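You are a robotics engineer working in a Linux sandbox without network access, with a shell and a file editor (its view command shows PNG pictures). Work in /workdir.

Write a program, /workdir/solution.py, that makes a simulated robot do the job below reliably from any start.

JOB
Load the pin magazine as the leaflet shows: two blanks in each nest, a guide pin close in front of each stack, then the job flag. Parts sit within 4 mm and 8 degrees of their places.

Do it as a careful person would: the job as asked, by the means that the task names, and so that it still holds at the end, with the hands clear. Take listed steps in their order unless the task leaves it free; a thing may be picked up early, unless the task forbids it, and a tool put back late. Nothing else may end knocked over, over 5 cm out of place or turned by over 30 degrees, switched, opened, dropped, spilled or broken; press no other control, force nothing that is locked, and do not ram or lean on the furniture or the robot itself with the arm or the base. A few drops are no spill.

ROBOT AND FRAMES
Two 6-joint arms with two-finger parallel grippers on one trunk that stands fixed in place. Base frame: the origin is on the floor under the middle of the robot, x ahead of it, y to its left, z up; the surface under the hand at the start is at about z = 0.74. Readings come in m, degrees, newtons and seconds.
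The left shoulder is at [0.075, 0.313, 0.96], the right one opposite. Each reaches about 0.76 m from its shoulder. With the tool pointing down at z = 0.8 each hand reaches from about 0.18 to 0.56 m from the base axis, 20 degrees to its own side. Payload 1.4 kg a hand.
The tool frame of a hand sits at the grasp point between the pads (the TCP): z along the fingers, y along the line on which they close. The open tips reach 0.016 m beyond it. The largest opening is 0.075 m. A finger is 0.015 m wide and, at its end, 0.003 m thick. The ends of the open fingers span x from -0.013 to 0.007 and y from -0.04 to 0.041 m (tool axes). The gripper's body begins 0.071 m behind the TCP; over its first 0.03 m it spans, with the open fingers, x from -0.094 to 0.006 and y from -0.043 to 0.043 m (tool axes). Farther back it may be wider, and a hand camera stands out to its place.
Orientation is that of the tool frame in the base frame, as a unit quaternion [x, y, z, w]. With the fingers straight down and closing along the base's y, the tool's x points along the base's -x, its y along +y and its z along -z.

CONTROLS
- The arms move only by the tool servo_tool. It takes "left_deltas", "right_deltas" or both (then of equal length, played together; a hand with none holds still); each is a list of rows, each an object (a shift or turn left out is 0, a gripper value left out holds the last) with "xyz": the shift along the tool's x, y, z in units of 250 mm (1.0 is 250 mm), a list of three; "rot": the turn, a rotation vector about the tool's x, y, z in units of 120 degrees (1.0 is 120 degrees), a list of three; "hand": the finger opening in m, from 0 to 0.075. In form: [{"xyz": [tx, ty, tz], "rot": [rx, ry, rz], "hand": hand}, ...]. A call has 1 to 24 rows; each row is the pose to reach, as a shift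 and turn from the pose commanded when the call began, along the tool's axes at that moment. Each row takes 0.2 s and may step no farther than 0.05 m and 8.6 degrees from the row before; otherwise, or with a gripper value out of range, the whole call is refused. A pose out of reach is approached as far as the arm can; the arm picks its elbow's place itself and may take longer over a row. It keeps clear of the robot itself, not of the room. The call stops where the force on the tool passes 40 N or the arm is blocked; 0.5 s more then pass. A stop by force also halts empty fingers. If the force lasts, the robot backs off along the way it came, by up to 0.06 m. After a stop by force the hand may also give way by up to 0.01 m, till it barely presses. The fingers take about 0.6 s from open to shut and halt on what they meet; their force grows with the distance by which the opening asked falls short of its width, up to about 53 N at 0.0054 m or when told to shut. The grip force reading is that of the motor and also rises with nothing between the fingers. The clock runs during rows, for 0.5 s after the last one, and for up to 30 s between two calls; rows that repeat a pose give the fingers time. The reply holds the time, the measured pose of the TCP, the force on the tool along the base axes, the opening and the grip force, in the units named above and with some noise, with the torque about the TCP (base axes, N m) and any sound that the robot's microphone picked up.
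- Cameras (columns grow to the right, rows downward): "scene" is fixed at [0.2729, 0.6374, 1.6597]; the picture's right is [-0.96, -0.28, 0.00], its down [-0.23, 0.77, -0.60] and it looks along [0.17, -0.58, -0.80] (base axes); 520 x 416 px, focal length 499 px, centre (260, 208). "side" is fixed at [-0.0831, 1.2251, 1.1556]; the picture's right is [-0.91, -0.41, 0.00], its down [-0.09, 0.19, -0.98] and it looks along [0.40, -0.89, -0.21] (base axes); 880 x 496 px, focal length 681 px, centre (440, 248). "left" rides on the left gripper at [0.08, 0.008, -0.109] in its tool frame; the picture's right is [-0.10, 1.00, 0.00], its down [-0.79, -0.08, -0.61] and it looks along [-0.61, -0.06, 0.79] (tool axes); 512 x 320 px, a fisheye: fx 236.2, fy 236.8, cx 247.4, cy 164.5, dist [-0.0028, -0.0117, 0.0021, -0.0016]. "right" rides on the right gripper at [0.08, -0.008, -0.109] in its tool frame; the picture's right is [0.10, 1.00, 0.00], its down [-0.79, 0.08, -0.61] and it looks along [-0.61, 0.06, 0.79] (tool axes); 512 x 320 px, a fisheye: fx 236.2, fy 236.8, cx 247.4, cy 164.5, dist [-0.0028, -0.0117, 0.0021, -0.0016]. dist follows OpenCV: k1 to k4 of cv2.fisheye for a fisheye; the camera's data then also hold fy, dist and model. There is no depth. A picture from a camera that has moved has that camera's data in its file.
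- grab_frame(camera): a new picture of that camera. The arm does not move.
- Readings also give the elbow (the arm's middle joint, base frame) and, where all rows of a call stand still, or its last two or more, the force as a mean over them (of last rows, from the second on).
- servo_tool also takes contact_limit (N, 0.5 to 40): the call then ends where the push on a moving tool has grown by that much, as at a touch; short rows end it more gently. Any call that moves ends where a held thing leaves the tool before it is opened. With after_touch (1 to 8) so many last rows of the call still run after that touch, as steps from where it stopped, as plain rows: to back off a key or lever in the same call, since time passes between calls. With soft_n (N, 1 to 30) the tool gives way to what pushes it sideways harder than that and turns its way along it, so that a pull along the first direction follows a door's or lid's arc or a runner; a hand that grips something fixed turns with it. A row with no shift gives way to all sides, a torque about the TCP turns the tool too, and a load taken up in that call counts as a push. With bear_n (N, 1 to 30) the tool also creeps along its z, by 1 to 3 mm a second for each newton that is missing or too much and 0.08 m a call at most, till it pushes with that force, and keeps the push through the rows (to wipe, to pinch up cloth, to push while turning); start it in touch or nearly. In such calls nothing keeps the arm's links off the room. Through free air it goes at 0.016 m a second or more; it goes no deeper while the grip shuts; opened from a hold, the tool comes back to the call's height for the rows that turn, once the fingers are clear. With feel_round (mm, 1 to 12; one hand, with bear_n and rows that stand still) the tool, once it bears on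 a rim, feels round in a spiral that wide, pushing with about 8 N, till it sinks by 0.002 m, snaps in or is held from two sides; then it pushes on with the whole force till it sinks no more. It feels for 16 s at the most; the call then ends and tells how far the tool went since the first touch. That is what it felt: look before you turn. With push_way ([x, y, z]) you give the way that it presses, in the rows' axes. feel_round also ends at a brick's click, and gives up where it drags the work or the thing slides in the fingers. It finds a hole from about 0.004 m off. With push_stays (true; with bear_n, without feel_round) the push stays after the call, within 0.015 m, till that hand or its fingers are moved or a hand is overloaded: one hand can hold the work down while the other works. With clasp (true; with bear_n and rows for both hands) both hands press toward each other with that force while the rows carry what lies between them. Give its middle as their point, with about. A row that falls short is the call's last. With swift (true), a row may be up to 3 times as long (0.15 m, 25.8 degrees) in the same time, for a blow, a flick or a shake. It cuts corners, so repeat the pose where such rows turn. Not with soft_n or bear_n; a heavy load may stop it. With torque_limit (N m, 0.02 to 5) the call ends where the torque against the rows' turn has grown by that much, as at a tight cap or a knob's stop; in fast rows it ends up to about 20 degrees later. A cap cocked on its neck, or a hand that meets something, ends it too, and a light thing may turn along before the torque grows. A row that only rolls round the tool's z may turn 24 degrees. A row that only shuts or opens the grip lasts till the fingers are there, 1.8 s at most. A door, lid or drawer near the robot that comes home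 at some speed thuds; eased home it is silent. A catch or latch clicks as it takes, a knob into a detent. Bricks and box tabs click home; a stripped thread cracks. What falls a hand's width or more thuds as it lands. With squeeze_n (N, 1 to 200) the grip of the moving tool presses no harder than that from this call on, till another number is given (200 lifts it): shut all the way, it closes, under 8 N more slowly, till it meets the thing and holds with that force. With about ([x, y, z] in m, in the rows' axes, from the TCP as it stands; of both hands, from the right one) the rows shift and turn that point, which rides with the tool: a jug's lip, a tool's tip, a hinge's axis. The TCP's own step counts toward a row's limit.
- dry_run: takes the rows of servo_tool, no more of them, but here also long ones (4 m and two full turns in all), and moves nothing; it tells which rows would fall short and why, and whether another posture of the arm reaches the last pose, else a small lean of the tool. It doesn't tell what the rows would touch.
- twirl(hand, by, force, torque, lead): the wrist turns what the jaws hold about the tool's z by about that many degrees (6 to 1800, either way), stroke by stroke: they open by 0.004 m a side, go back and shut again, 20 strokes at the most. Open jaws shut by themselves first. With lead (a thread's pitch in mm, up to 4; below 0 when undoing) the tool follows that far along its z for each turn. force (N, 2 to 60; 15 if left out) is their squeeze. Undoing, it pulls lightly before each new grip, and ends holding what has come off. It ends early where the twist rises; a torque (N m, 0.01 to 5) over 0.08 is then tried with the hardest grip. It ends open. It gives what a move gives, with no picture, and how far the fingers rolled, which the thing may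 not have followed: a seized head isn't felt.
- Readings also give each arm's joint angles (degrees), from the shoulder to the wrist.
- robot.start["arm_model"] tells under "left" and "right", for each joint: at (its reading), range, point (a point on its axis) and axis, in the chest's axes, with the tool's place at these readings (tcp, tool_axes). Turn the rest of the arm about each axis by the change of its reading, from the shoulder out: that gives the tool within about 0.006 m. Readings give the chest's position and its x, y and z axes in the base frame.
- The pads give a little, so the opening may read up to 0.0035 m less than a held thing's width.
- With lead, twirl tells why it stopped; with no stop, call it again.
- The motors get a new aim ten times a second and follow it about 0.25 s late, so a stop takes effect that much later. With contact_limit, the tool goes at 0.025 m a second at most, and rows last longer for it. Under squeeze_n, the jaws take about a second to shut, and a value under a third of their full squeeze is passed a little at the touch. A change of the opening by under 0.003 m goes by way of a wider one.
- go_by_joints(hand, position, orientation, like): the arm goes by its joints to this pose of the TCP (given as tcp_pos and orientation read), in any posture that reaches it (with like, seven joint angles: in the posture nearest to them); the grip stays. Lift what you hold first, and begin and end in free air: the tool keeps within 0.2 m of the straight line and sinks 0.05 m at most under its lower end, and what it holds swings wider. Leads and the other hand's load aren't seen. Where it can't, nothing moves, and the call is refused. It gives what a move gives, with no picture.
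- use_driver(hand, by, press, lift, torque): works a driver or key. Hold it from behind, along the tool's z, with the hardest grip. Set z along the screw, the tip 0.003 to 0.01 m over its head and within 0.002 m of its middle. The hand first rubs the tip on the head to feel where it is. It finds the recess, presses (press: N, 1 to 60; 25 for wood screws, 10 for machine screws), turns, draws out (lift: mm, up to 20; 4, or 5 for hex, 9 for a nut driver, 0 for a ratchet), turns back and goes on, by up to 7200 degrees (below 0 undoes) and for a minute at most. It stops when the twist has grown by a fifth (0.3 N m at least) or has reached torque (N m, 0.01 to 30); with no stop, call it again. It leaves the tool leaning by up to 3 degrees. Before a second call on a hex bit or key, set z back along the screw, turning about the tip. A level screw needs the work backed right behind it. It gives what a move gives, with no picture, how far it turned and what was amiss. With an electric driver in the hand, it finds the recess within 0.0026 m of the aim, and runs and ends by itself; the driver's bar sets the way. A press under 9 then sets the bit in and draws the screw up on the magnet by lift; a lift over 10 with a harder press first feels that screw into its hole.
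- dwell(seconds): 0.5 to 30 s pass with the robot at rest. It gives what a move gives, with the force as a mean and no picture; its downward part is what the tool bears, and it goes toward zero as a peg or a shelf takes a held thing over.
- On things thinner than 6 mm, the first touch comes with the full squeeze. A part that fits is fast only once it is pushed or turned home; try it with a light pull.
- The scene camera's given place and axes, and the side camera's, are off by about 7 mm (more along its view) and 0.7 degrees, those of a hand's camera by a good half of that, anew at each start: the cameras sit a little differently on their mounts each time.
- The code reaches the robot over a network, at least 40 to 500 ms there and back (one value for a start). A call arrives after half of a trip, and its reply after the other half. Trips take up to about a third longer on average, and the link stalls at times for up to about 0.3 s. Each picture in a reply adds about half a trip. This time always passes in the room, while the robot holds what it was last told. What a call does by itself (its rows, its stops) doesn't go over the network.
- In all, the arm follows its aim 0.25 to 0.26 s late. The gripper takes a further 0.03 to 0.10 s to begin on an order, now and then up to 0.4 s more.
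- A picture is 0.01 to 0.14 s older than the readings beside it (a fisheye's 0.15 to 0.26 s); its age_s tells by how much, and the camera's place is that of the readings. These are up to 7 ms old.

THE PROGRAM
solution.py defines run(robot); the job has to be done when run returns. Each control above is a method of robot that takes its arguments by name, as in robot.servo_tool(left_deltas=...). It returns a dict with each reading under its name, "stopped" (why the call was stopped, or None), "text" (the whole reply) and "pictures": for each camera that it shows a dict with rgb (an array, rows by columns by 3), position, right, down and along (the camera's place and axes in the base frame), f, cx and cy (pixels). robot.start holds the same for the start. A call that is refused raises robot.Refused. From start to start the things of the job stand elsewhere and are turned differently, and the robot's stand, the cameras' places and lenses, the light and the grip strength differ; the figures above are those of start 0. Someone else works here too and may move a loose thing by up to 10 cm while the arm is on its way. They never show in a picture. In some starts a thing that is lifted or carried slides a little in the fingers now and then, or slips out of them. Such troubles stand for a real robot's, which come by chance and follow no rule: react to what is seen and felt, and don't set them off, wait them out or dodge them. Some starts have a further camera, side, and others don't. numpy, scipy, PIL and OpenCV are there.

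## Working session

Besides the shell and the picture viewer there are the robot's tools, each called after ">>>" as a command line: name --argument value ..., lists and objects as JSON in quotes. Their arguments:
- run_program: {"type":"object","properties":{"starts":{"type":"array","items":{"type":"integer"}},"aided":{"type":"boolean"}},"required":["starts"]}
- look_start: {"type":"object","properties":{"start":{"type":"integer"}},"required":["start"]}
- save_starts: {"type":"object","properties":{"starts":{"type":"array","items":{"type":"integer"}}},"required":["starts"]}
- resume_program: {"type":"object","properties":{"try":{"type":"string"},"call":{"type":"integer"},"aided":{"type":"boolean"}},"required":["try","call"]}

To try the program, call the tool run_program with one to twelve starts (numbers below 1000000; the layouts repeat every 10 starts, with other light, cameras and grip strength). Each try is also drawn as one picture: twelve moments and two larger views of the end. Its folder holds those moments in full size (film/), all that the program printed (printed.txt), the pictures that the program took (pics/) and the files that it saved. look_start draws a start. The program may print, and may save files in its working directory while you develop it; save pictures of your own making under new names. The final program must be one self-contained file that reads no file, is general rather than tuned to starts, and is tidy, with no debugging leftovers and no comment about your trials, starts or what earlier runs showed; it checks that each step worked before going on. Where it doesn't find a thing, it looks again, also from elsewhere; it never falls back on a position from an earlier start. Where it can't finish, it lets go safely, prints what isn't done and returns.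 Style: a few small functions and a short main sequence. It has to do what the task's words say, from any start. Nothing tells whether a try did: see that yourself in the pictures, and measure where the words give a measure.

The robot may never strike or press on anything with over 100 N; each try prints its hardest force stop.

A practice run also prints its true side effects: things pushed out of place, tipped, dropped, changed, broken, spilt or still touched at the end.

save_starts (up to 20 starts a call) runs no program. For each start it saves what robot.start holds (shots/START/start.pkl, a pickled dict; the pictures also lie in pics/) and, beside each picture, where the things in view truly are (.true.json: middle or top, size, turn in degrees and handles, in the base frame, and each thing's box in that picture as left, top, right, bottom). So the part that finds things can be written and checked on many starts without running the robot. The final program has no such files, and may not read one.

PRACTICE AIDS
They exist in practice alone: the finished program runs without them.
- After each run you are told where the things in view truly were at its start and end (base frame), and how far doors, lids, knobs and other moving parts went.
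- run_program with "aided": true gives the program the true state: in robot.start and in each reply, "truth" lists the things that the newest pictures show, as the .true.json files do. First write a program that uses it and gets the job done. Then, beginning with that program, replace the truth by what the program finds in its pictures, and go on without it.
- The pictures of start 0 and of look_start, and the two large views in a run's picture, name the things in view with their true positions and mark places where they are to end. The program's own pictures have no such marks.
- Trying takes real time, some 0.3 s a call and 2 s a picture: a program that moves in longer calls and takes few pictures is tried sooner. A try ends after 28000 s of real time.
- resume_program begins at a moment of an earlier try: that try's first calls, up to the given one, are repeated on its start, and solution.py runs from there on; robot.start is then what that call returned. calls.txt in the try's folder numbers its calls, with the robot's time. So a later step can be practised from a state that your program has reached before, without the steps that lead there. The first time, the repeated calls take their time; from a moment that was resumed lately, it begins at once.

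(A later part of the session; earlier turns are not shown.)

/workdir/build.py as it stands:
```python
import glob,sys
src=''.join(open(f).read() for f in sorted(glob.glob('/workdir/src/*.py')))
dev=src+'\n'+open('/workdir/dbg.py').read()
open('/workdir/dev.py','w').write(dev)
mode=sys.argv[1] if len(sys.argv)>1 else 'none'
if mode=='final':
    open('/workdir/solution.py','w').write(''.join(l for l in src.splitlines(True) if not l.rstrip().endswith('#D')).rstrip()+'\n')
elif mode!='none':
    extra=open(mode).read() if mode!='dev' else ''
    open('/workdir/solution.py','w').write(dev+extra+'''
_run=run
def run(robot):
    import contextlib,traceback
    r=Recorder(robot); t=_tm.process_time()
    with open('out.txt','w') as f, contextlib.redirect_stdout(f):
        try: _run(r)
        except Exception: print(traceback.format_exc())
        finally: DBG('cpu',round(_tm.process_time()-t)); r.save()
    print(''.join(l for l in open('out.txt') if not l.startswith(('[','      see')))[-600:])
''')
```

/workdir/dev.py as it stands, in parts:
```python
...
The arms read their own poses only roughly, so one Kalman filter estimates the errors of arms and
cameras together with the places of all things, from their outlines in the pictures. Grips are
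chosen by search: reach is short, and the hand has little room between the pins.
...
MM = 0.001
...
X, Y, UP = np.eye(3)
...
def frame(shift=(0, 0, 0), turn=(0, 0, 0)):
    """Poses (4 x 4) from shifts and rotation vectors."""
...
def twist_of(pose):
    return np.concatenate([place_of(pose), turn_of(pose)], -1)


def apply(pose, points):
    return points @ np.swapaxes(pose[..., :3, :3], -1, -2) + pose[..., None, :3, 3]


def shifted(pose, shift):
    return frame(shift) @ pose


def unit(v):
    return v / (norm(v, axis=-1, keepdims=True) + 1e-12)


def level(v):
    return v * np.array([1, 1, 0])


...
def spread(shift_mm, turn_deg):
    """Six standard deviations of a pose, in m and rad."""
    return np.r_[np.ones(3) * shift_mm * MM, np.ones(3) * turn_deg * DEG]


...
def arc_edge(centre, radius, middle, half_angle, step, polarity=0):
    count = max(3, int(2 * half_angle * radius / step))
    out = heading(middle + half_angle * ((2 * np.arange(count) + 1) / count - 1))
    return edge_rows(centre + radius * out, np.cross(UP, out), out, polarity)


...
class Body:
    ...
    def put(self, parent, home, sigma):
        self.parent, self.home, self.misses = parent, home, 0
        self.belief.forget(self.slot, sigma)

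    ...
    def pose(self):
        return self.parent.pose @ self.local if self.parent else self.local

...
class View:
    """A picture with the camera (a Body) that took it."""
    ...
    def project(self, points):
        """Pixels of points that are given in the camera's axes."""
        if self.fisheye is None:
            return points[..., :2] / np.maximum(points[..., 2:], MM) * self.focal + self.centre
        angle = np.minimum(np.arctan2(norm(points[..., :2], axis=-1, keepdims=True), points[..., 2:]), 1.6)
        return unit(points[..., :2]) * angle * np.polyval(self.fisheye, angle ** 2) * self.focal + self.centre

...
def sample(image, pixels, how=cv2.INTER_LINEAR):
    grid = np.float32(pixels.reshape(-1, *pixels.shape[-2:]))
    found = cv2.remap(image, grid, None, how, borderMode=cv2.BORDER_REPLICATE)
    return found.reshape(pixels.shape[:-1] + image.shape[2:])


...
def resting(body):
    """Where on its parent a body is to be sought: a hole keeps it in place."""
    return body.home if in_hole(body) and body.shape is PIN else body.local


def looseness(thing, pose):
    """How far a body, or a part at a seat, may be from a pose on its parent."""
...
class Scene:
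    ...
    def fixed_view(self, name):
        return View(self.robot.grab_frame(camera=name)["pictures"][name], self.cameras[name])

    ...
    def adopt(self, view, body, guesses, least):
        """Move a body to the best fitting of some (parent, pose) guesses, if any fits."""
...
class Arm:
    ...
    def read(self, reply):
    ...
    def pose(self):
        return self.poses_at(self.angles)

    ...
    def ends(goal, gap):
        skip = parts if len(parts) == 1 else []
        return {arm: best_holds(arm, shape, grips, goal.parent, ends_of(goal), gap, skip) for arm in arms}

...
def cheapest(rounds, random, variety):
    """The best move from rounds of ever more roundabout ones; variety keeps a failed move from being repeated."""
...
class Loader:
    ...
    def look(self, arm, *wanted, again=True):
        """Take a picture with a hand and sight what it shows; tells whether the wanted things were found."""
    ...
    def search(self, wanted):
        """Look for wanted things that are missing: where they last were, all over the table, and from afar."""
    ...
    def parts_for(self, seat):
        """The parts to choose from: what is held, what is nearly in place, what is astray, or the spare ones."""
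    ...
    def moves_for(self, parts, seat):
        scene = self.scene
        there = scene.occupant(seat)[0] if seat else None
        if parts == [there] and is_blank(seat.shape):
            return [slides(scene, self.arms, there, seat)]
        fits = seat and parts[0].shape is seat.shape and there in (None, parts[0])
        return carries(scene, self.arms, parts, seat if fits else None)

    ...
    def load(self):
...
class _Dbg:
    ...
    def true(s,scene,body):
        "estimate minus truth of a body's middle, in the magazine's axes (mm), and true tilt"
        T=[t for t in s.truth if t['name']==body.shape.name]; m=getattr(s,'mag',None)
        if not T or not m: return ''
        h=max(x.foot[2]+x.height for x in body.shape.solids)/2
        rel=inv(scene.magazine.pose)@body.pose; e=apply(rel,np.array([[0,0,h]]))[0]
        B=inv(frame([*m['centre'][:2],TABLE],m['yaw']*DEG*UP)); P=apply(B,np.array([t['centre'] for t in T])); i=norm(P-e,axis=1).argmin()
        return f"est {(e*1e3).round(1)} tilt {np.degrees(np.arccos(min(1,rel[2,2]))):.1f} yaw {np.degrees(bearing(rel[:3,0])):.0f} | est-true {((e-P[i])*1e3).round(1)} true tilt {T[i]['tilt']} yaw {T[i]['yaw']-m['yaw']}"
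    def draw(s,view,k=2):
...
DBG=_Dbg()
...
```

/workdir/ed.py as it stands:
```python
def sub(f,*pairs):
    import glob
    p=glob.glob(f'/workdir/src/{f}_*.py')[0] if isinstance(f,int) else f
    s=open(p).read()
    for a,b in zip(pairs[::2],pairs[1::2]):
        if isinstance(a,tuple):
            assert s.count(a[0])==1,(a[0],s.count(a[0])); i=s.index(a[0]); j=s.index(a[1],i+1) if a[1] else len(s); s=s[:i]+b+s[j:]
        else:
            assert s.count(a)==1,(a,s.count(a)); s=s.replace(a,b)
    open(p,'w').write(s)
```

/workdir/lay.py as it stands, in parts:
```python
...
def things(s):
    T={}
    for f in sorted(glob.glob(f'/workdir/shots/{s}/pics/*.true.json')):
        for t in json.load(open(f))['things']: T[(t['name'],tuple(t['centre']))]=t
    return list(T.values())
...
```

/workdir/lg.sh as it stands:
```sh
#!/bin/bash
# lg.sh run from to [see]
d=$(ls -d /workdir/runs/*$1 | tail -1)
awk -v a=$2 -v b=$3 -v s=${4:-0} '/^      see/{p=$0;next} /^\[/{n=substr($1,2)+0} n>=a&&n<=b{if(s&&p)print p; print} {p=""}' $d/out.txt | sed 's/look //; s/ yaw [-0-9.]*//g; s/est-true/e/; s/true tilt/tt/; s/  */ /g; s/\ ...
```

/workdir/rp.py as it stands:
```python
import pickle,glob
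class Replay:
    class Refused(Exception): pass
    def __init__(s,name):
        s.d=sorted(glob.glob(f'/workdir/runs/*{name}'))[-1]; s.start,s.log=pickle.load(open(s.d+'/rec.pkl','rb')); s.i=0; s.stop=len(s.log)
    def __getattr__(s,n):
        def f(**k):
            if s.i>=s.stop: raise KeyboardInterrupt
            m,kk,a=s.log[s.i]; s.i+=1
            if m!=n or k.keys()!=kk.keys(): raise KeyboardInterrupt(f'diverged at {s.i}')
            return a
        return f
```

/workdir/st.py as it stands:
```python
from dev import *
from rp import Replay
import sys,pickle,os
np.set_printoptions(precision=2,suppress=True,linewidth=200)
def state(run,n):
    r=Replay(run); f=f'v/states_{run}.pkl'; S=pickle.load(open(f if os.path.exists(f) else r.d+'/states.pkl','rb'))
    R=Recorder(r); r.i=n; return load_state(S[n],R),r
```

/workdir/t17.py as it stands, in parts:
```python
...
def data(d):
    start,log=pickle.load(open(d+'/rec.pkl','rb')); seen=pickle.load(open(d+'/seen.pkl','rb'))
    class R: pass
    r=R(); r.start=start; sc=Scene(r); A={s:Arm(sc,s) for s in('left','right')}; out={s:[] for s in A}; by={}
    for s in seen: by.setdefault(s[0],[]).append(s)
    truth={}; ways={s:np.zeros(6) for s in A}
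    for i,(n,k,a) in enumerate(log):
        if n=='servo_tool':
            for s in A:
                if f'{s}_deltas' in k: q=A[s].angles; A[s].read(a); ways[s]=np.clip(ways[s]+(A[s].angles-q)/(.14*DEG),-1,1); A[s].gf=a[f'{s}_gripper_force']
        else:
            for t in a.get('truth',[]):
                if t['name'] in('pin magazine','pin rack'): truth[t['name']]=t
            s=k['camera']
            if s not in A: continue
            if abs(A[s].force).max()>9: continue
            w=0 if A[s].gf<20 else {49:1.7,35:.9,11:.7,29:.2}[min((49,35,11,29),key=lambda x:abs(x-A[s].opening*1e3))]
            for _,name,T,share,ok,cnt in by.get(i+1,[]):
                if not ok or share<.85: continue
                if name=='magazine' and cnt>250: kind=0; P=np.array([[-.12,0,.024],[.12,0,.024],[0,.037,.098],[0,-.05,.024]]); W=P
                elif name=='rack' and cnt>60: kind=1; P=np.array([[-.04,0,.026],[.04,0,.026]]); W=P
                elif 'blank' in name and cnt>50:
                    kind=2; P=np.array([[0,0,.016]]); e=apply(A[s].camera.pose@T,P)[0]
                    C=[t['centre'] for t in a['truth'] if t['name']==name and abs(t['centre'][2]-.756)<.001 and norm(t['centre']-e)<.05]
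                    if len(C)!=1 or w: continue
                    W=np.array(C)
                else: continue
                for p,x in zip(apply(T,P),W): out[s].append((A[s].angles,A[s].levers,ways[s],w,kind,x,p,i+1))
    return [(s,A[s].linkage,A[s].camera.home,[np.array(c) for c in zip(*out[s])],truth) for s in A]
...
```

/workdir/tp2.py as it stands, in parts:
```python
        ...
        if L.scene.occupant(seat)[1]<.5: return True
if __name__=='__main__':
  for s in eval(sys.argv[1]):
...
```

```bash
cd /workdir; for s in 32 23; do grep -B1 "TRIAL" runs/014_start$s/out.txt | grep look | sed 's/look //; s/ yaw [-0-9.]*//g; s/est-true/e/; s/true tilt/tt/; s/  */ /g; s/\[ /[/g; s/ \]/]/g; s/left est//; s/F.*//' | awk '{z=$4; sub(/\]/,"",z); if (z+0>62 || (NR>40 && z+0>50) || NR%5==0) print}' ; done; python ov.py 014_start32 58,115,303,330
```

```text
[58]  [-134.6 -16.4 70.1] tilt 1.8 | e [0.3 0.5 0.1] tt 3 
[72]  [-132.9 -16.8 70.] tilt 1.5 | e [0.1 0.8 -0.] tt 3 
[95]  [-132.3 -17.2 69.8] tilt 1.4 | e [-0.2 0.7 -0.2] tt 3 
[115]  [-129.9 -20.8 68.] tilt 0.5 | e [-0.5 1.3 -0.] tt 2 
[137]  [-132.5 -16.7 69.8] tilt 1.5 | e [-0.4 1.2 -0.2] tt 3 
[147]  [-129.5 -21.1 67.1] tilt 0.3 | e [-0.2 1. -0.9] tt 2 
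[170]  [128.5 -21. 67.4] tilt 0.2 | e [-0.4 -0.7 -0.6] tt 1 
[208]  [128.9 -21.7 59.] tilt 0.1 | e [0.1 -1.4 -0.] tt 1 
[248]  [128.7 -21.9 57.1] tilt 0.2 | e [-0.1 -1.6 0.1] tt 1 
[305]  [-44. -2.9 71.1] tilt 1.2 | e [-0.9 1.6 19.1] tt 0 
[330]  [-43.5 -4.8 71.1] tilt 0.7 | e [0. 0.7 19.1] tt 1 
[345]  [-43.6 -5.3 71.1] tilt 0.8 | e [-0.1 0.1 19.1] tt 1 
[352]  [-44.9 -3. 71.] tilt 1.1 | e [-1.5 2.4 19.] tt 1 
[366]  [-44.1 -4.3 71.1] tilt 0.7 | e [-0.6 1.1 19.1] tt 1 
[380]  [-43.7 -4.8 71.1] tilt 0.9 | e [-0.2 0.6 19.1] tt 1 
[391]  [-43.7 -4.9 71.] tilt 0.8 | e [-0.3 0.6 19.] tt 1 
[405]  [-44. -4.7 71.] tilt 0.6 | e [-0.5 0.8 19.] tt 1 
[419]  [-43.3 -4.9 71.1] tilt 0.9 | e [-0.7 0.9 19.1] tt 1 
[432]  [-44.4 -4.2 70.9] tilt 0.8 | e [-0.9 1.2 18.9] tt 1 
[492]  [42.7 -4.8 60.5] tilt 0.3 | e [0.1 1.1 -2.5] tt 1 
[537]  [42.6 -4.3 59.5] tilt 0.2 | e [0. 1.6 -2.5] tt 2 
[561]  [-1.6 -33. 58.2] tilt 0.9 | e [-0.4 -0.4 0.2] tt 1 
[591]  [-0. -35.2 42.1] tilt 0.1 | e [-0. -0.1 0.1] tt 1 
[626]  [-0.3 -35.3 43.3] tilt 0.2 | e [-0.3 -0.2 0.3] tt 1 
[91]  [-127.6 -22.3 58.5] tilt 0.2 | e [2.8 -1.9 -2.5] tt 1 
[127]  [-127.6 -22.5 59.3] tilt 0.2 | e [2.9 -2.2 -2.7] tt 1 
[186]  [130.6 -22.2 62.8] tilt 0.6 | e [2.4 -0.8 -3.2] tt 1 
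[214]  [130.7 -22.4 61.9] tilt 0.3 | e [2.5 -1. -3.1] tt 1 
[221]  [131.2 -22.2 65.3] tilt 0.7 | e [2. -1. -3.7] tt 2 
[251]  [130.1 -22.1 57.7] tilt 0.3 | e [2.9 -0.6 -3.3] tt 2 
[321]  [-42. -6. 58.4] tilt 0.1 | e [1.7 -0.9 -2.6] tt 0 
[366]  [-41.5 -6.2 64.3] tilt 0.2 | e [1.2 -1.2 -2.7] tt 1 
[413]  [44. -5.6 62.9] tilt 0.4 | e [0.8 -0.5 -3.1] tt 0 
[429]  [43.9 -6. 62.3] tilt 0.3 | e [0.8 -1. -2.7] tt 0 
[438]  [43.4 -6. 61.9] tilt 0.6 | e [1.3 -0.8 -2.1] tt 0 
[451]  [44.8 -6.4 65.] tilt 0.3 | e [0.6 -0.5 -3.] tt 0 
[474]  [44.1 -6.6 64.8] tilt 0.2 | e [0.9 -0.5 -2.2] tt 0 
[532]  [4.2 -36.5 58.] tilt 1.8 | e [0. 0.3 -1.] tt 2 
[553]  [-0.2 -35.3 40.4] tilt 0.1 | e [-0.1 0. -0.6] tt 1 
[559]  [4.5 -37. 57.8] tilt 1.5 | e [0.4 -0.2 -1.2] tt 2 
[599]  [4.2 -37.4 57.9] tilt 1.7 | e [-0.1 0.4 -1.1] tt 2 
[607]  [-0.2 -35.4 40.1] tilt 0.2 | e [-0.1 -0. -0.9] tt 2 
```

View /workdir/v/a.png

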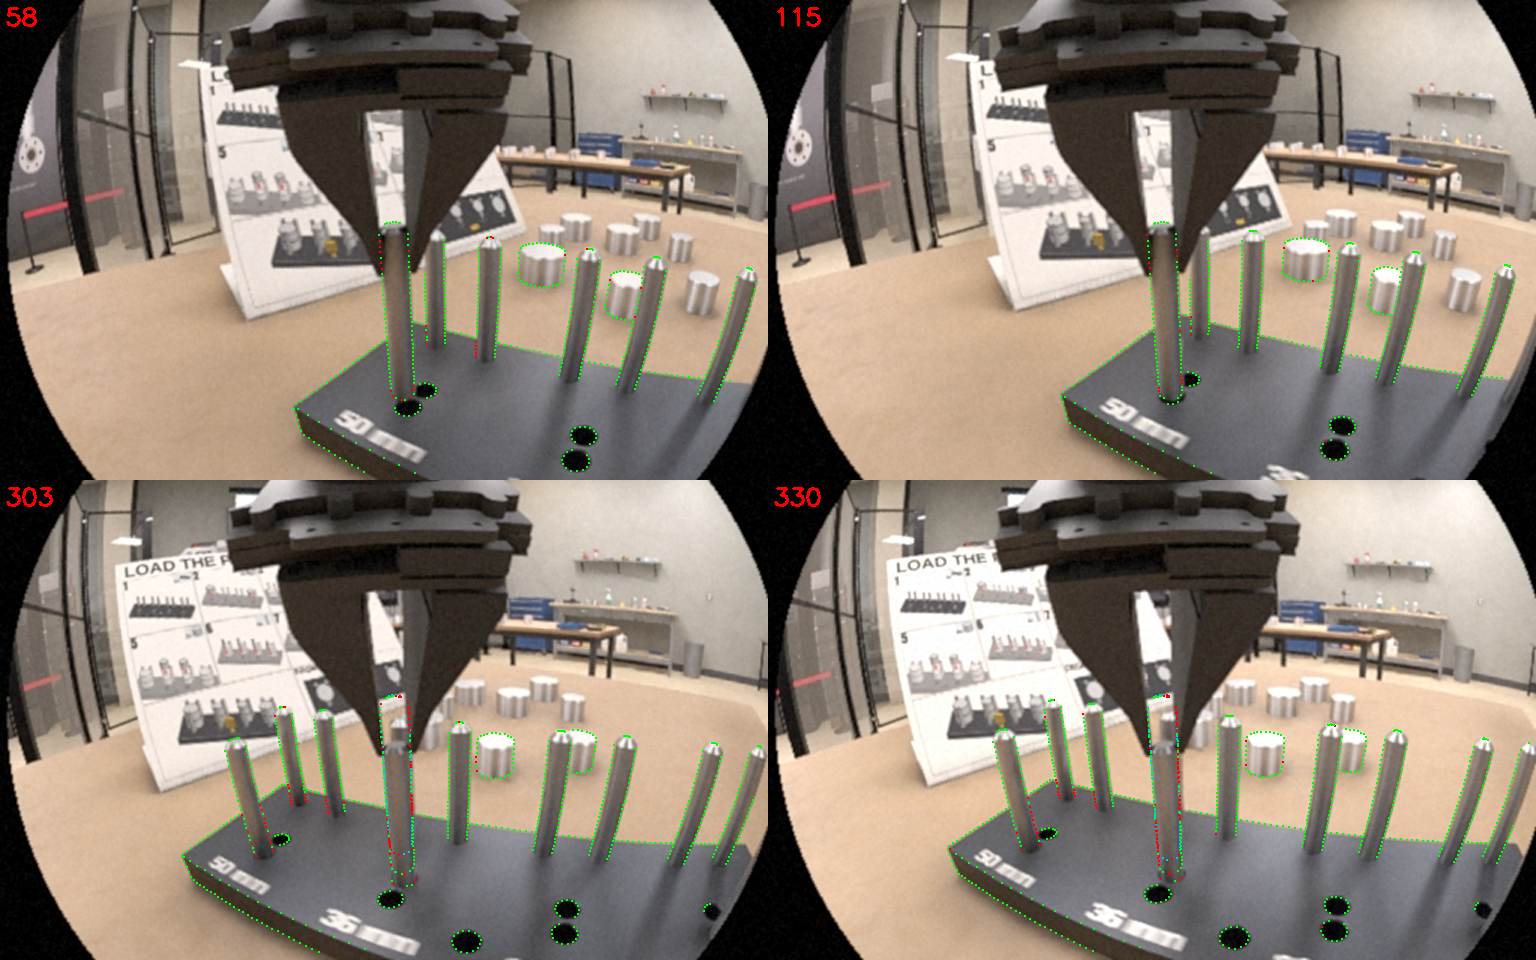

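```bash
cd /workdir; ./lg.sh 014_start32 251 305 1 200; ./lg.sh 014_start23 26 52 1 200; cat > t20.py <<'E'
"true position of the held part in the tool frame (by readings), along each carry"
from dev import *
import pickle,sys,glob
np.set_printoptions(precision=0,suppress=True,linewidth=220)
for d in sorted(glob.glob(f'runs/{sys.argv[1]}_*')):
    import re
    last=None
    for l in open(d+'/out.txt'):
        if 'closed' in l: last='held'; w=l.split()[2]; k=0
        if 'MOVE' in l or 'SETB' in l: last=None
        m=re.search(r'est-true \[(.*?)\] true tilt (\d+)',l)
        if last and m and 'look' in l:
            e=np.array(m[1].split(),float); k+=1
            if k in(1,2,3) and (abs(e[2])>4.5 or int(m[2])>5): print(d[5:],l.split()[0],k,w,e,m[2],re.search(r'tilt \S+',l)[0])
E
python t20.py '01[124]'
```

```text
 see ma0.90/1.2/518 gu0.89/0.5/56 gu0.91/0.6/33
[251] left est [128.9 -21.4 52.8] tilt 0.1 | e [0.1 -1.1 0.8] tt 0 F [-0.2 0.5 -1.1]
[251] MOVE the guide pin of nest 2 left 0.0 pitch 35 spin 30 tip [-2.6 0. 70.] off [0. 0. 6.]
 see ma0.96/0.7/261 ra0.97/0.5/78 gu0.92/0.8/53 gu0.96/1.1/49 jo1.00/0.4/25 gu!0.52/0.3/31
[255] left est [-102.6 -303.4 52.] tilt 0.4 | e [-2.9 -0.3 -0.] tt 0 F [2.3 -0.4 -0.2]
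 see ma0.96/1.3/256 ra0.97/0.5/90 gu0.93/0.8/56 gu0.94/0.8/51 jo1.00/0.4/25 gu0.65/0.2/31
[257] left est [-102.7 -303.3 52.] tilt 0.5 | e [-3. -0.2 -0.] tt 0 F [0.2 -0.9 1.1]
 see (1.5) (1.2) ma0.92/0.5/240 ra0.99/0.3/128 gu0.92/0.7/63 gu0.97/0.5/32 jo1.00/0.5/20 gu0.68/0.5/31
[259] left est [-102.7 -303.3 52.] tilt 0.6 | e [-3. -0.1 -0.] tt 0 F [-0.4 -0.2 1.1]
[260] closed 0.0107 [0.2 1. 2.6]
 see ma0.92/1.4/394 gu!0.76/0.8/83 gu!0.75/2.0/85 gu0.76/0.9/83 gu0.90/0.8/40 sm!0.76/0.1/29 sm!0.76/0.0/29 sm0.79/0.1/29 sm0.97/0.3/29
[264] left est [-44.6 -15.1 169.7] tilt 0.4 | e [-0.6 0.8 18.7] tt 1 F [-4.1 2.9 -3.4]
 see ma0.95/1.2/588 gu!0.72/0.8/83 gu!0.77/3.0/78 gu0.71/0.9/83 gu0.71/0.8/51 sm0.85/0.2/33 sm1.00/0.4/21
[266] left est [-44.7 -11.2 89.5] tilt 0.8 | e [0.2 1.2 19.5] tt 1 F [0.2 1.1 1.8]
 see (3.5) (2.1) (2.3) (2.3) (2.1) (2.1) (2.1) (2.0) ma0.96/1.2/595 gu!0.63/0.7/83 gu!0.69/2.0/78 gu0.65/0.7/83 gu0.74/0.6/53 sm0.94/0.5/33 sm0.95/0.4/20
[276] left est [-43.4 -4.2 75.8] tilt 0.5 | e [0.1 1.3 18.8] tt 0 F [-0.4 0.4 -0.8]
 see (1.9) (1.9) (2.1) (2.1) (2.0) (2.0) (2.0) (1.9) ma0.95/1.1/600 gu!0.66/0.6/83 gu!0.73/2.2/78 gu0.69/0.6/83 gu0.79/0.7/53 sm0.82/0.3/33 sm0.95/0.3/19
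[285] left est [-43.4 -4.2 75.5] tilt 0.6 | e [0.1 1.3 19.5] tt 0 F [-1.5 0.9 0.4]
 see (1.9) (1.9) (1.9) (1.9) (1.9) (1.5) (1.5) (1.5) ma0.94/0.9/607 gu!0.64/0.3/83 gu!0.55/1.7/78 gu0.63/0.3/83 gu0.70/0.6/53 sm0.85/0.4/33 sm0.95/0.2/19
[294] left est [-43.2 -4.4 75.4] tilt 0.6 | e [-0.7 1.4 19.4] tt 0 F [0. 0.6 -1.4]
 see (1.6) (1.6) (1.6) (1.6) (1.5) (1.4) (1.4) (1.4) ma0.96/0.9/607 gu!0.71/0.3/83 gu!0.73/2.1/78 gu0.69/0.3/83 gu0.75/0.5/53 sm0.91/0.3/33 sm1.00/0.2/19
[303] left est [-43.1 -4.7 75.3] tilt 0.6 | e [-0.5 1.1 19.3] tt 1 F [-0.8 -0.2 -1.1]
 see ma0.95/1.5/588 gu!0.60/0.4/83 gu!0.64/1.7/80 gu0.60/0.4/83 gu0.70/0.6/53 sm0.85/0.1/34 sm0.94/0.1/18
[305] left est [-44. -2.9 71.1] tilt 1.2 | e [-0.9 1.6 19.1] tt 0 F [0.8 -0.3 5.5]
[305] TRIAL gui 0 13.1 foot [-1.8 3.1 19.1] lean [0.9 -0.8] F [0.8 -0.3 5.5]
 see ma0.94/1.2/413 ra0.98/0.3/61 la0.98/0.7/56 sm0.97/0.8/38 la0.95/0.3/37 sm1.00/0.3/29 gu1.00/0.4/31 jo0.93/0.3/27
[26] right F [2.3 1.8 -0.8]
[26] MOVE the guide pin of nest 1 left 0.0 pitch 35 spin -110 tip [-2.6 0. 70.] off [0. 0. 6.]
 see ra1.00/1.3/31 gu0.91/0.9/54 gu1.00/0.9/44 gu1.00/0.3/15 jo0.88/0.6/25
[31] left est [-37.3 391.4 52.] tilt 0.4 | e [-0.6 0.7 -0.] tt 0 F [-1.1 0.1 1.1]
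 see ra1.00/0.4/39 gu0.94/0.8/52 gu0.97/0.5/59 gu1.00/0.3/30 jo0.94/0.7/31
[33] left est [-37.2 391.5 52.] tilt 0.6 | e [-0.5 0.8 -0.] tt 0 F [-0.2 -0.9 1.5]
 see (1.1) (2.0) (2.0) (1.1) ra1.00/1.0/59 gu0.98/0.7/48 gu0.93/0.5/74 gu0.97/0.6/79 jo0.90/0.5/31 gu0.94/1.0/49
[37] left est [-37.2 391.5 52.] tilt 0.6 | e [-0.4 0.8 -0.] tt 0 F [1.6 0.6 0.6]
[38] closed 0.0109 [-0.5 -0.2 0.7]
 see ma0.90/1.0/233 gu0.81/1.1/83 la0.93/0.3/44 sm0.97/0.3/29 la0.95/0.4/37 sm1.00/0.3/22
[42] left est [-127.6 -29. 173.5] tilt 0.5 | e [1.8 -1.7 -2.5] tt 1 F [1.5 -0.6 0.]
 see ma0.84/1.1/289 gu0.89/1.0/83 la0.94/0.7/54 sm0.88/0.3/33 la0.95/0.2/37
[44] left est [-127.9 -29.7 82.9] tilt 0.1 | e [1.4 -1.4 -2.1] tt 1 F [0.4 -0.7 0.9]
 see (1.4) (2.4) (1.5) (1.0) (0.6) ma0.93/0.8/273 gu0.92/1.2/83 la0.93/0.8/54 sm0.90/0.2/31 la0.95/0.2/37
[50] left est [-128.6 -22.3 74.6] tilt 0.5 | e [1.7 -0.9 -2.4] tt 1 F [1.2 -0.3 -0.6]
 see ma0.93/1.0/254 gu0.83/0.9/71 la0.93/0.8/55 sm0.86/0.1/29 la0.97/0.1/37
[52] left est [-128. -22.4 59.2] tilt 0.2 | e [1.3 -1.2 -2.8] tt 1 F [-0.2 1.3 1.5]
[52] TRIAL gui 0 1.2 foot [1. -0.8 7.2] lean [0.1 -0.2] F [-0.2 1.3 1.5]
011_start3 [78] 1 0.0493 [1. 0. 0.] 8 tilt 7.6
011_start3 [80] 2 0.0493 [0. 1. 0.] 7 tilt 7.3
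011_start3 [84] 3 0.0493 [0. 1. 0.] 6 tilt 6.6
011_start3 [149] 1 0.0351 [-0. -0.  1.] 7 tilt 7.0
011_start3 [151] 2 0.0351 [-0.  1.  0.] 7 tilt 7.3
011_start3 [155] 3 0.0351 [ 0.  1. -0.] 8 tilt 7.3
011_start3 [206] 1 0.049 [0. 1. 1.] 7 tilt 7.5
011_start3 [208] 2 0.049 [-0.  1.  0.] 7 tilt 7.0
011_start3 [215] 3 0.049 [-0.  1.  0.] 8 tilt 7.7
011_start3 [269] 1 0.035 [0. 0. 0.] 7 tilt 6.8
011_start3 [271] 2 0.035 [ 0. -0.  0.] 7 tilt 7.0
011_start3 [274] 3 0.035 [ 0.  0. -0.] 8 tilt 7.7
011_start6 [153] 1 0.0488 [-3. -0. 11.] 2 tilt 1.1
011_start7 [74] 1 0.0491 [15. -0. 16.] 2 tilt 1.6
011_start7 [157] 1 0.0347 [ 8.  7. 25.] 5 tilt 7.3
011_start7 [159] 2 0.0347 [1. 0. 0.] 7 tilt 6.8
011_start7 [163] 3 0.0347 [0. 4. 0.] 7 tilt 7.3
011_start7 [260] 1 0.0491 [12. -4. 23.] 7 tilt 7.4
011_start7 [262] 2 0.0491 [ 0.  1. -2.] 8 tilt 7.1
011_start7 [267] 3 0.0491 [ 0. -0.  1.] 8 tilt 7.8
011_start7 [316] 1 0.0347 [ 7.  6. 22.] 5 tilt 7.3
011_start7 [318] 2 0.0347 [-0.  0. -0.] 7 tilt 6.9
011_start7 [323] 3 0.0347 [ 1. -0. -0.] 8 tilt 7.8
012_start20 [153] 1 0.0493 [-13.  18.  34.] 4 tilt 1.7
012_start22 [41] 1 0.0493 [-2. -1.  4.] 8 tilt 8.8
012_start22 [43] 2 0.0493 [-8. -2. 11.] 7 tilt 7.5
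012_start22 [53] 3 0.0493 [-6. -2.  6.] 7 tilt 8.0
012_start22 [193] 1 0.0493 [-2. -2.  6.] 8 tilt 7.9
012_start22 [195] 2 0.0493 [ 0. -0. -0.] 8 tilt 7.2
012_start22 [201] 3 0.0493 [0. 0. 0.] 8 tilt 7.7
012_start22 [275] 1 0.0347 [-1.  1.  0.] 11 tilt 11.1
012_start23 [73] 1 0.049 [1. 2. 1.] 7 tilt 6.6
012_start23 [75] 2 0.049 [1. 2. 0.] 7 tilt 7.6
012_start23 [84] 3 0.049 [ 0.  1. -0.] 7 tilt 7.2
012_start23 [179] 1 0.0349 [1. 0. 0.] 7 tilt 7.0
012_start23 [181] 2 0.0349 [-0.  0. -1.] 7 tilt 7.1
012_start23 [185] 3 0.0349 [-0. -0. -0.] 7 tilt 7.2
012_start23 [232] 1 0.0486 [0. 1. 1.] 8 tilt 8.2
012_start23 [234] 2 0.0486 [ 0.  1. -0.] 6 tilt 6.1
012_start23 [338] 1 0.0349 [0. 0. 1.] 7 tilt 6.4
012_start23 [340] 2 0.0349 [ 0. -0. -1.] 8 tilt 6.9
012_start23 [349] 3 0.0349 [ 0.  1. -0.] 8 tilt 7.5
012_start25 [358] 1 0.0107 [ 1.  0. -3.] 7 tilt 6.2
012_start26 [156] 1 0.049 [-3. -2.  8.] 1 tilt 0.4
012_start27 [70] 1 0.0492 [ 9. -3. 16.] 8 tilt 5.5
012_start27 [72] 2 0.0492 [-2.  4. -1.] 9 tilt 7.0
012_start27 [81] 3 0.0492 [ 1.  2. -0.] 9 tilt 6.6
012_start27 [130] 1 0.035 [11. 13. 32.] 3 tilt 1.7
012_start27 [160] 1 0.035 [ 5.  8. 17.] 6 tilt 6.8
012_start27 [162] 2 0.035 [-0.  5.  1.] 7 tilt 6.8
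012_start27 [167] 3 0.035 [0. 6. 1.] 8 tilt 7.9
012_start27 [253] 1 0.0488 [17. 13. 53.] 4 tilt 9.7
012_start27 [255] 2 0.0488 [ 1.  2. -1.] 6 tilt 5.8
012_start27 [265] 3 0.0488 [ 4.  9. -3.] 7 tilt 7.3
012_start28 [174] 1 0.0492 [ 0. -1.  0.] 9 tilt 8.4
012_start28 [176] 2 0.0492 [-1. -0.  0.] 8 tilt 7.5
012_start28 [186] 3 0.0492 [-2.  1. -0.] 8 tilt 5.7
012_start32 [41] 1 0.0491 [ 1. -1. -0.] 8 tilt 8.2
012_start32 [43] 2 0.0491 [ 0. -0.  3.] 7 tilt 6.9
012_start32 [50] 3 0.0491 [ 1.  0. -0.] 7 tilt 6.6
012_start32 [145] 1 0.0491 [  6.   2. -10.] 9 tilt 8.0
012_start32 [147] 2 0.0491 [-0. -0.  0.] 8 tilt 7.3
012_start32 [154] 3 0.0491 [-0.  0. -0.] 7 tilt 6.9
014_start23 [142] 1 0.0109 [ 2. -1. -4.] 6 tilt 5.0
014_start23 [493] 1 0.0291 [-0. -1. -1.] 6 tilt 6.3
014_start32 [264] 1 0.0107 [-1.  1. 19.] 1 tilt 0.4
014_start32 [266] 2 0.0107 [ 0.  1. 20.] 1 tilt 0.8
014_start32 [276] 3 0.0107 [ 0.  1. 19.] 0 tilt 0.5
```

```bash
cd /workdir; export OMP_NUM_THREADS=1 OPENBLAS_NUM_THREADS=1; cat > t21.py <<'E'
from dev import *
import pickle,glob,re
ims=[]
for d in sorted(glob.glob('runs/01[24]_*')):
    N=[];k=9
    for l in open(d+'/out.txt'):
        if 'closed 0.01' in l: k=0
        if 'look' in l:
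            k+=1
            if k==2: N.append(int(l[1:l.index(']')]))
    if not N: continue
    start,log=pickle.load(open(d+'/rec.pkl','rb')); seen=pickle.load(open(d+'/seen.pkl','rb'))
    for n in N[:4:2]:
        T=[s[2] for s in seen if s[0]==n and s[1]=='guide pin' and s[4]]
        if not T: continue
        T=T[0]; p=list(log[n-1][2]['pictures'].values())[0]; v=View(p,None); e=inv(T)[:3,3]; u=np.cross(UP,unit(level(e))); k=4
        a,z=np.meshgrid(np.arange(-11*k,11*k)/k,np.r_[np.arange(102*8,72*8,-1),np.arange(16*8,-12*8,-1)]/8)
        im=np.uint8(255*np.clip(sample(np.float32(p['rgb']),v.project(apply(T,((a[...,None]*u+z[...,None]*UP)*MM))),cv2.INTER_CUBIC)/255,0,1)**.7)
        for zz in(92,0): im[abs(z[:,0]-zz).argmin(),::6]=(255,0,0)
        cv2.putText(im,d[-2:],(2,14),0,.5,(0,255,0)); ims.append(cv2.resize(im,None,fx=2,fy=1))
ims=ims[:18]; ims+=[ims[0]*0]*(18-len(ims))
cv2.imwrite('v/a.png',np.vstack([np.hstack(ims[:9]),np.hstack(ims[9:])])[:,:,::-1])
E
python t21.py
```

```text
(no output)
```

View /workdir/v/a.png

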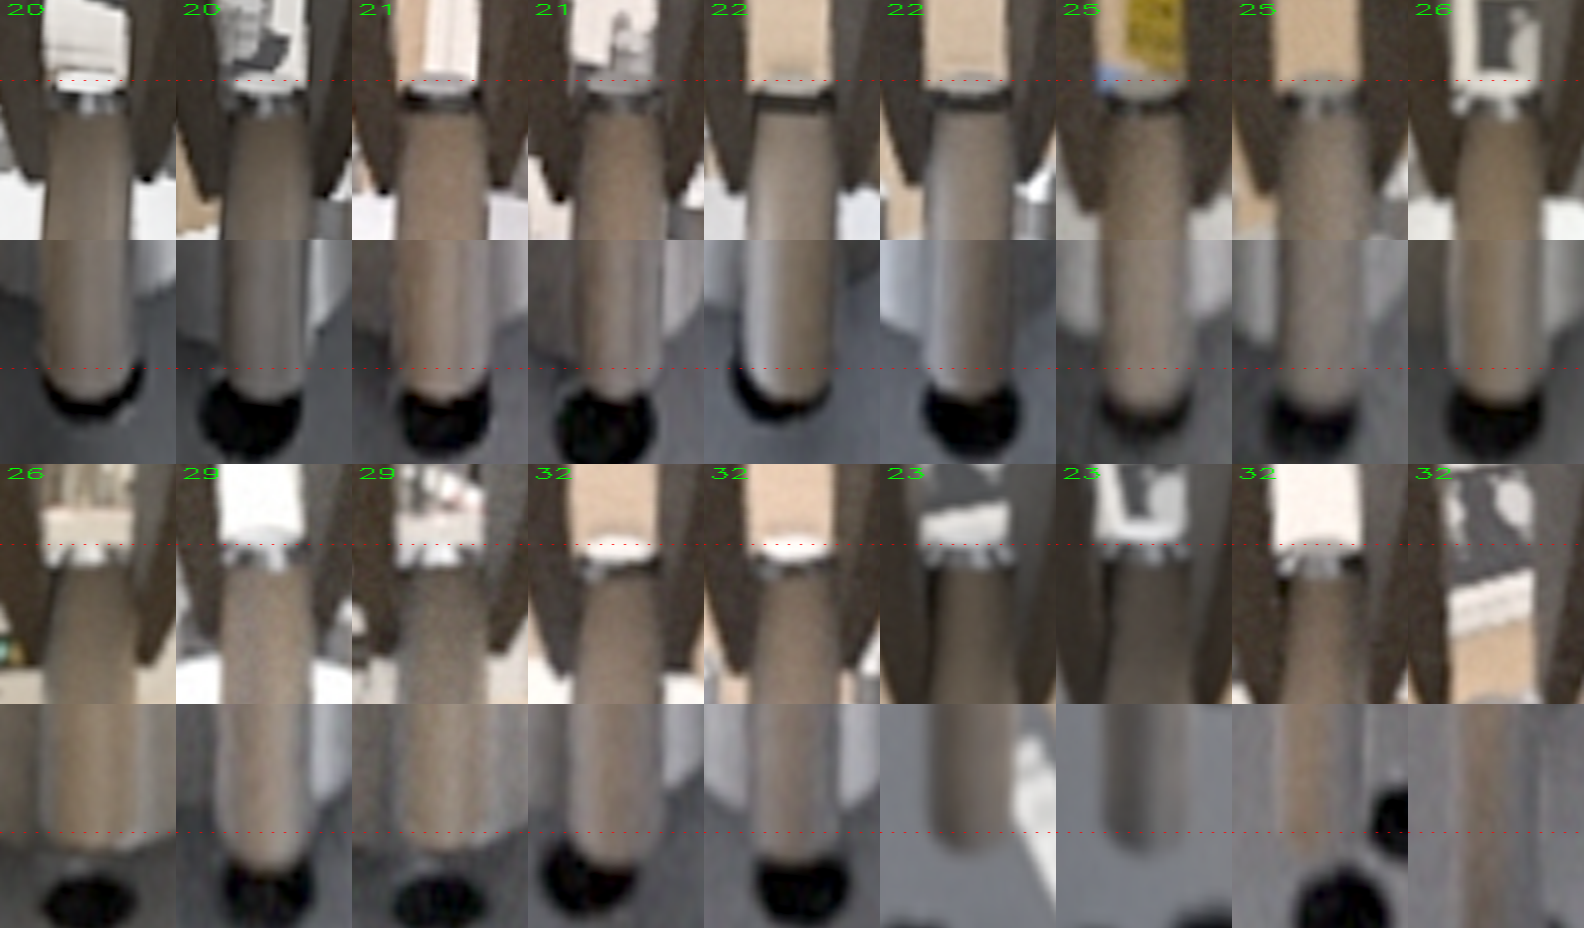

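```bash
cd /workdir; export OMP_NUM_THREADS=1 OPENBLAS_NUM_THREADS=1; cat > pas.py <<'E'
"passive replay of the carries of a run with the present vision: pas.py run [kind] [verbose]"
from st import *
import re,io,contextlib
def carry(run,n,end,mv):
    L,r=state(run,n); sc=L.scene; out=[]
    seat=next((s for s in sc.seats if s.name==mv),None)
    if not seat or L.held: return out
    f=f'v/mv_{run}_{n}.pkl'
    if not os.path.exists(f):
        m=cheapest(L.moves_for(L.parts_for(seat),seat),sc.belief.random,0); pickle.dump((L.arms.index(m.arm),sc.things.index(m.part),m.grip,m.start),open(f,'wb'))
    a,p,grip,start=pickle.load(open(f,'rb')); arm,part=L.arms[a],sc.things[p]
    part.put(part.parent,start,.6*looseness(part,start)); phase=0
    for i in range(n,end):
        name,k,rep=r.log[i]
        if name=='grab_frame':
            if k['camera']!=arm.side: break
            r.i=DBG.n=i; f=io.StringIO()
            try:
                with contextlib.redirect_stdout(f): L.look(arm,part,*[seat.parent]*(phase==1),again=False)
            except Setback as e: print(i+1,e); break
            t=f.getvalue(); m=re.search(r'est-true \[(.*?)\]',t)
            if m: out.append((i+1,phase,np.array(m[1].split(),float),t,(inv(sc.magazine.pose)@arm.pose)[:3,1]))
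        else:
            for x in L.arms:
                if f'{x.side}_deltas' in k or k.get('hand')==x.side: x.read(rep)
            if rep['stopped']: break
            h=k.get(f'{arm.side}_deltas',[{}])[0].get('hand')
            if h==0 and phase==0:
                play = twist_of(inv(arm.pose) @ part.pose @ grip) * [1, 0, 1, 0, 1, 0]; phase=1
                part.put(arm, frame(play[:3], play[3:]) @ inv(grip), spread((1.2, 0.5, 1.2), (0.4, 0.8, 0.4)))
            elif h and phase==1: break
    return out
if __name__=='__main__':
  for run in sys.argv[1].split(','):
    M=re.findall(r'\[(\d+)\] MOVE (.*?) (?:left|right)',open(glob.glob(f'runs/*{run}')[0]+'/out.txt').read()) if (glob:=__import__('glob')) else 0
    for (n,mv),(e,_) in zip(M,M[1:]+[(len(Replay(run).log),0)]):
        if len(sys.argv)>2 and sys.argv[2] not in mv: continue
        o=[x for x in carry(run,int(n),min(int(e),int(n)+60),mv) if x[1]==1]
        if not o: continue
        E=np.array([[x[2]@np.cross(x[4],UP),x[2]@x[4],x[2][2]] for x in o]); sh=[float(re.search(r'(?:gu|jo|la|sm)!?([0-9.]+)',x[3])[1]) for x in o]
        print(run[-2:],n,mv[4:9],'fwd/side/z first',E[0].round(1),'3rd',E[min(2,len(E)-1)].round(1),'last',E[-1].round(1),'share',np.round([np.mean(sh),min(sh)],2))
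        if len(sys.argv)>3: print(''.join(x[3] for x in o[:4]))
E
python build.py; (python pas.py 014_start32 > v/p0.txt & python pas.py 014_start23 > v/p1.txt; wait); cat v/p0.txt v/p1.txt
python - <<'E'
from ed import sub
sub(1,('''    for z, sign in ((0, -1), (solid.height, 1)):
''','''        out = rim[:, 6:9]'''),'''    ends = [(0, -1), (solid.height, 1)]
    if depth > 1.2 * step:  # from close by, the near edges of the top's chamfer show better than its far rim
        top = solid.foot + ends.pop()[0] * UP
        rows += [arc_edge(top, radius - width, near, 0.9, step), arc_edge(top - depth * UP, radius, near, 0.9, step)]
        step /= 2
    for z, sign in ends:
        beyond = sign * (to_eye[2] - z)
        middle, half_angle = (near + np.pi, np.pi - facing) if beyond > 0 else (near, facing)
        rim = arc_edge(solid.foot + (z - sign * depth) * UP, radius, middle, 0.9 * half_angle, step)
''')
sub(2,'''            found = (self.adopt(view, body, [(body.parent, resting(body))], max(share + 0.15, 0.7))
''','''            slips = (0, 7, 14, 21) if isinstance(body.parent, Arm) else (0,)
            guesses = [(body.parent, shifted(resting(body), -slip * MM * body.parent.pose[2, :3])) for slip in slips]
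            found = (self.adopt(view, body, guesses, max(share + 0.15, 0.7))
''')
E
python build.py; (python pas.py 014_start32 > v/p0.txt & python pas.py 014_start23 > v/p1.txt; wait); echo; cat v/p0.txt v/p1.txt
```

```text
32 29 guide fwd/side/z first [-0.8  0.  -0.1] 3rd [ 0.2 -0.2  0.1] last [ 0.6  0.  -0. ] share [0.85 0.76]
32 150 guide fwd/side/z first [-1.4  0.8  0.2] 3rd [-2.1  0.3 -0.4] last [-1.3  0.4 -0. ] share [0.86 0.77]
32 251 guide fwd/side/z first [ 1.   0.1 18.7] 3rd [ 1.1 -0.7 18.8] last [ 1.8  0.  19.1] share [0.67 0.6 ]
32 436 guide fwd/side/z first [-0.3  0.3 -1.8] 3rd [ 0.1  0.4 -1.7] last [ 1.  -0.5 -2.5] share [0.85 0.72]
32 540 job f fwd/side/z first [ 0.1 -0.3 -0.3] 3rd [-0.5  0.4 -0.4] last [0.  0.1 0. ] share [0.95 0.89]
23 26 guide fwd/side/z first [ 2.3 -1.  -2.5] 3rd [ 1.9 -0.3 -2.4] last [ 2.2 -1.  -2.9] share [0.89 0.81]
23 130 guide fwd/side/z first [ 2.1 -0.6 -4.1] 3rd [ 2.6 -0.7 -3.1] last [ 2.5 -0.4 -3.2] share [0.83 0.77]
23 254 guide fwd/side/z first [ 1.  -0.4 -2.5] 3rd [ 1.6 -0.5 -2.5] last [ 1.8 -0.8 -3. ] share [0.89 0.84]
23 369 guide fwd/side/z first [ 0.2 -0.3 -1.2] 3rd [ 1.  -0.7 -1.9] last [ 1.  -0.8 -2.7] share [0.78 0.72]
23 477 job f fwd/side/z first [-1.4  0.5 -1.4] 3rd [-0.4 -0.  -0.7] last [ 0.3  0.  -1. ] share [0.96 0.94]

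32 29 guide fwd/side/z first [-0.7 -0.1 -0.6] 3rd [ 0.3 -0.1 -0.4] last [  6.1  -0.  -13.1] share [0.8  0.74]
32 150 guide fwd/side/z first [-1.7  0.8  0.6] 3rd [-2.4  0.4 -0.1] last [-1.7  0.4  0.3] share [0.81 0.72]
32 251 guide fwd/side/z first [ 4.9 -0.1  9.1] 3rd [ 3.6 -0.8  9.2] last [ 3.4 -0.   9.9] share [0.71 0.6 ]
32 436 guide fwd/side/z first [-0.6  0.3 -1.2] 3rd [-0.5  0.5 -0.7] last [ 0.2 -0.4 -1.4] share [0.79 0.72]
32 540 job f fwd/side/z first [-0.  -0.3 -0.3] 3rd [-0.5  0.4 -0.4] last [0.  0.1 0. ] share [0.93 0.86]
23 26 guide fwd/side/z first [ 2.2 -1.  -2.4] 3rd [ 1.4 -0.3 -1.6] last [ 5.2 -1.1 -0.7] share [0.84 0.75]
23 130 guide fwd/side/z first [ 1.5 -0.6 -3.3] 3rd [ 1.8 -0.6 -1.4] last [ 7.1 -0.6 -3.8] share [0.8  0.76]
23 254 guide fwd/side/z first [ 0.4 -0.4 -1.3] 3rd [ 0.9 -0.5 -1.3] last [ 1.1 -0.7 -1.8] share [0.82 0.78]
23 369 guide fwd/side/z first [ 0.2 -0.3 -1.2] 3rd [ 0.7 -0.7 -1.1] last [ 0.4 -0.6 -1.3] share [0.74 0.69]
23 477 job f fwd/side/z first [-1.7  0.5 -1.2] 3rd [-0.6 -0.  -0.7] last [ 0.2  0.  -1. ] share [0.93 0.91]
```

```bash
cd /workdir; export OMP_NUM_THREADS=1 OPENBLAS_NUM_THREADS=1; cat > t22.py <<'E'
from pas import *
ims=[]
for run,n,e,mv,N in(('014_start32',251,280,'the guide pin of nest 2',(264,266,276)),('014_start32',29,89,'the guide pin of nest 1',(42,48,83)),('014_start23',130,190,'the guide pin of nest 4',(144,165,186))):
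    DBG.marks={}; o=carry(run,n,e,mv); log=Replay(run).log
    for k in N:
        x=min(o,key=lambda x:abs(x[0]-k)); print(x[3][:330]); K=3
        im=cv2.resize(np.uint8(255*(list(log[x[0]-1][2]['pictures'].values())[0]['rgb']/255)**.7),None,fx=K,fy=K,interpolation=cv2.INTER_CUBIC)
        for px,good,ok in DBG.marks[x[0]]:
            for u,g in zip(px,good):
                u=((u+.5)*K-.5).round().astype(int)
                if ok: cv2.rectangle(im,tuple(u),tuple(u+1),(0,255,0) if g else (255,0,0),-1)
        ims.append(im[::-1,::-1][110*K:300*K,238*K:296*K])
cv2.imwrite('v/a.png',np.hstack(ims)[:,:,::-1])
E
python t22.py
```

```text
      see ma0.92/1.4/393 gu!0.71/0.9/90 gu!0.74/0.8/90 gu!0.80/1.0/80 gu0.87/1.4/78 gu!0.86/2.8/76 gu0.90/0.9/40 sm!0.76/0.0/29 sm!0.76/0.1/29 sm0.79/0.2/29 sm0.83/0.4/29
[264] look left est [-46.5 -11.6 160.1] tilt 4.9 yaw 120 | est-true [-2.4  4.3  9.1] true tilt 1 yaw 63.0 F [-4.1  2.9 -3.4]

      see ma0.94/1.2/588 gu!0.73/0.9/78 gu!0.66/3.9/71 gu!0.73/4.1/66 gu!0.75/4.4/69 gu!0.73/3.1/63 gu0.76/0.9/78 gu0.71/0.7/51 sm0.85/0.2/33 sm1.00/0.4/21
[266] look left est [-46.1  -8.6  79.8] tilt 5.6 yaw 120 | est-true [-1.2  3.7  9.8] true tilt 1 yaw 63.0 F [0.2 1.1 1.8]

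      see ma0.94/1.2/604 gu!0.68/0.7/78 gu!0.69/2.9/78 gu!0.61/3.9/76 gu!0.71/2.2/68 gu!0.69/3.8/68 gu0.68/0.7/78 gu0.74/0.6/53 sm0.97/0.5/33 sm1.00/0.4/20
[276] look left est [-44.6  -2.   66.2] tilt 5.1 yaw 120 | est-true [-1.1  3.5  9.2] true tilt 0 yaw 63.0 F [-0.4  0.4 -0.8]

      see ma0.92/1.9/273 gu0.90/0.9/90 sm0.86/0.4/29 la0.86/0.3/37
[43] look left est [-126.2  -30.   169.4] tilt 0.4 yaw 130 | est-true [ 0.5 -0.5 -0.6] true tilt 1 yaw 70.0 F [-7.6  5.  -4. ]

      see ma0.96/1.1/383 gu!0.74/0.7/90 gu!0.75/1.1/92 gu!0.70/1.3/90 gu!0.78/0.8/64 gu!0.79/1.0/61 gu0.76/0.7/90 sm0.90/0.2/20 la0.95/0.4/37
[48] look left est [-129.4  -21.8   73.6] tilt 0.3 yaw 130 | est-true [-0.1  0.3 -0.4] true tilt 1 yaw 70.0 F [-5.1  2.4 -0.8]

      see ma0.94/1.1/425 gu0.88/0.4/56 sm0.95/0.1/21 la0.97/0.1/37
[83] look left est [-132.3  -17.7   45.9] tilt 1.4 yaw 130 | est-true [ -3.9   4.7 -13.1] true tilt 1 yaw 71.0 F [ 1.3 -1.6  0.8]

      see ma0.93/1.7/216 gu0.81/0.7/90 sm0.98/0.4/43 sm0.97/0.5/33 la1.00/0.6/19
[144] look left est [127.8 -30.9  89.4] tilt 0.1 yaw -10 | est-true [ 1.3 -0.2 -0.6] true tilt 1 yaw -140.0 F [-5.7  2.7 -1.3]

      see ma0.92/0.3/271 gu!0.76/0.4/75 gu!0.66/1.8/88 gu!0.76/1.7/71 gu!0.76/0.8/71 gu!0.79/1.2/57 gu0.79/0.4/75 sm1.00/0.7/44 sm0.97/0.3/34 la0.93/0.2/15
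[165] look left est [130.  -22.3  62.4] tilt 0.5 yaw -10 | est-true [ 1.8 -0.9 -1.6] true tilt 1 yaw -140.0 F [ 4.1 -1.9  0.1]

      see ma0.91/1.4/261 gu!0.78/0.6/77 gu!0.80/2.3/80 gu!0.89/1.4/72 gu0.93/3.0/72 gu!0.85/1.0/60 sm0.98/0.6/44 sm0.94/0.3/34 la0.94/0.1/16
[186] look left est [135.1 -23.1  62.2] tilt 2.8 yaw -10 | est-true [ 6.9 -1.8 -3.8] true tilt 1 yaw -139.0 F [-4.6  1.  -0.9]
```

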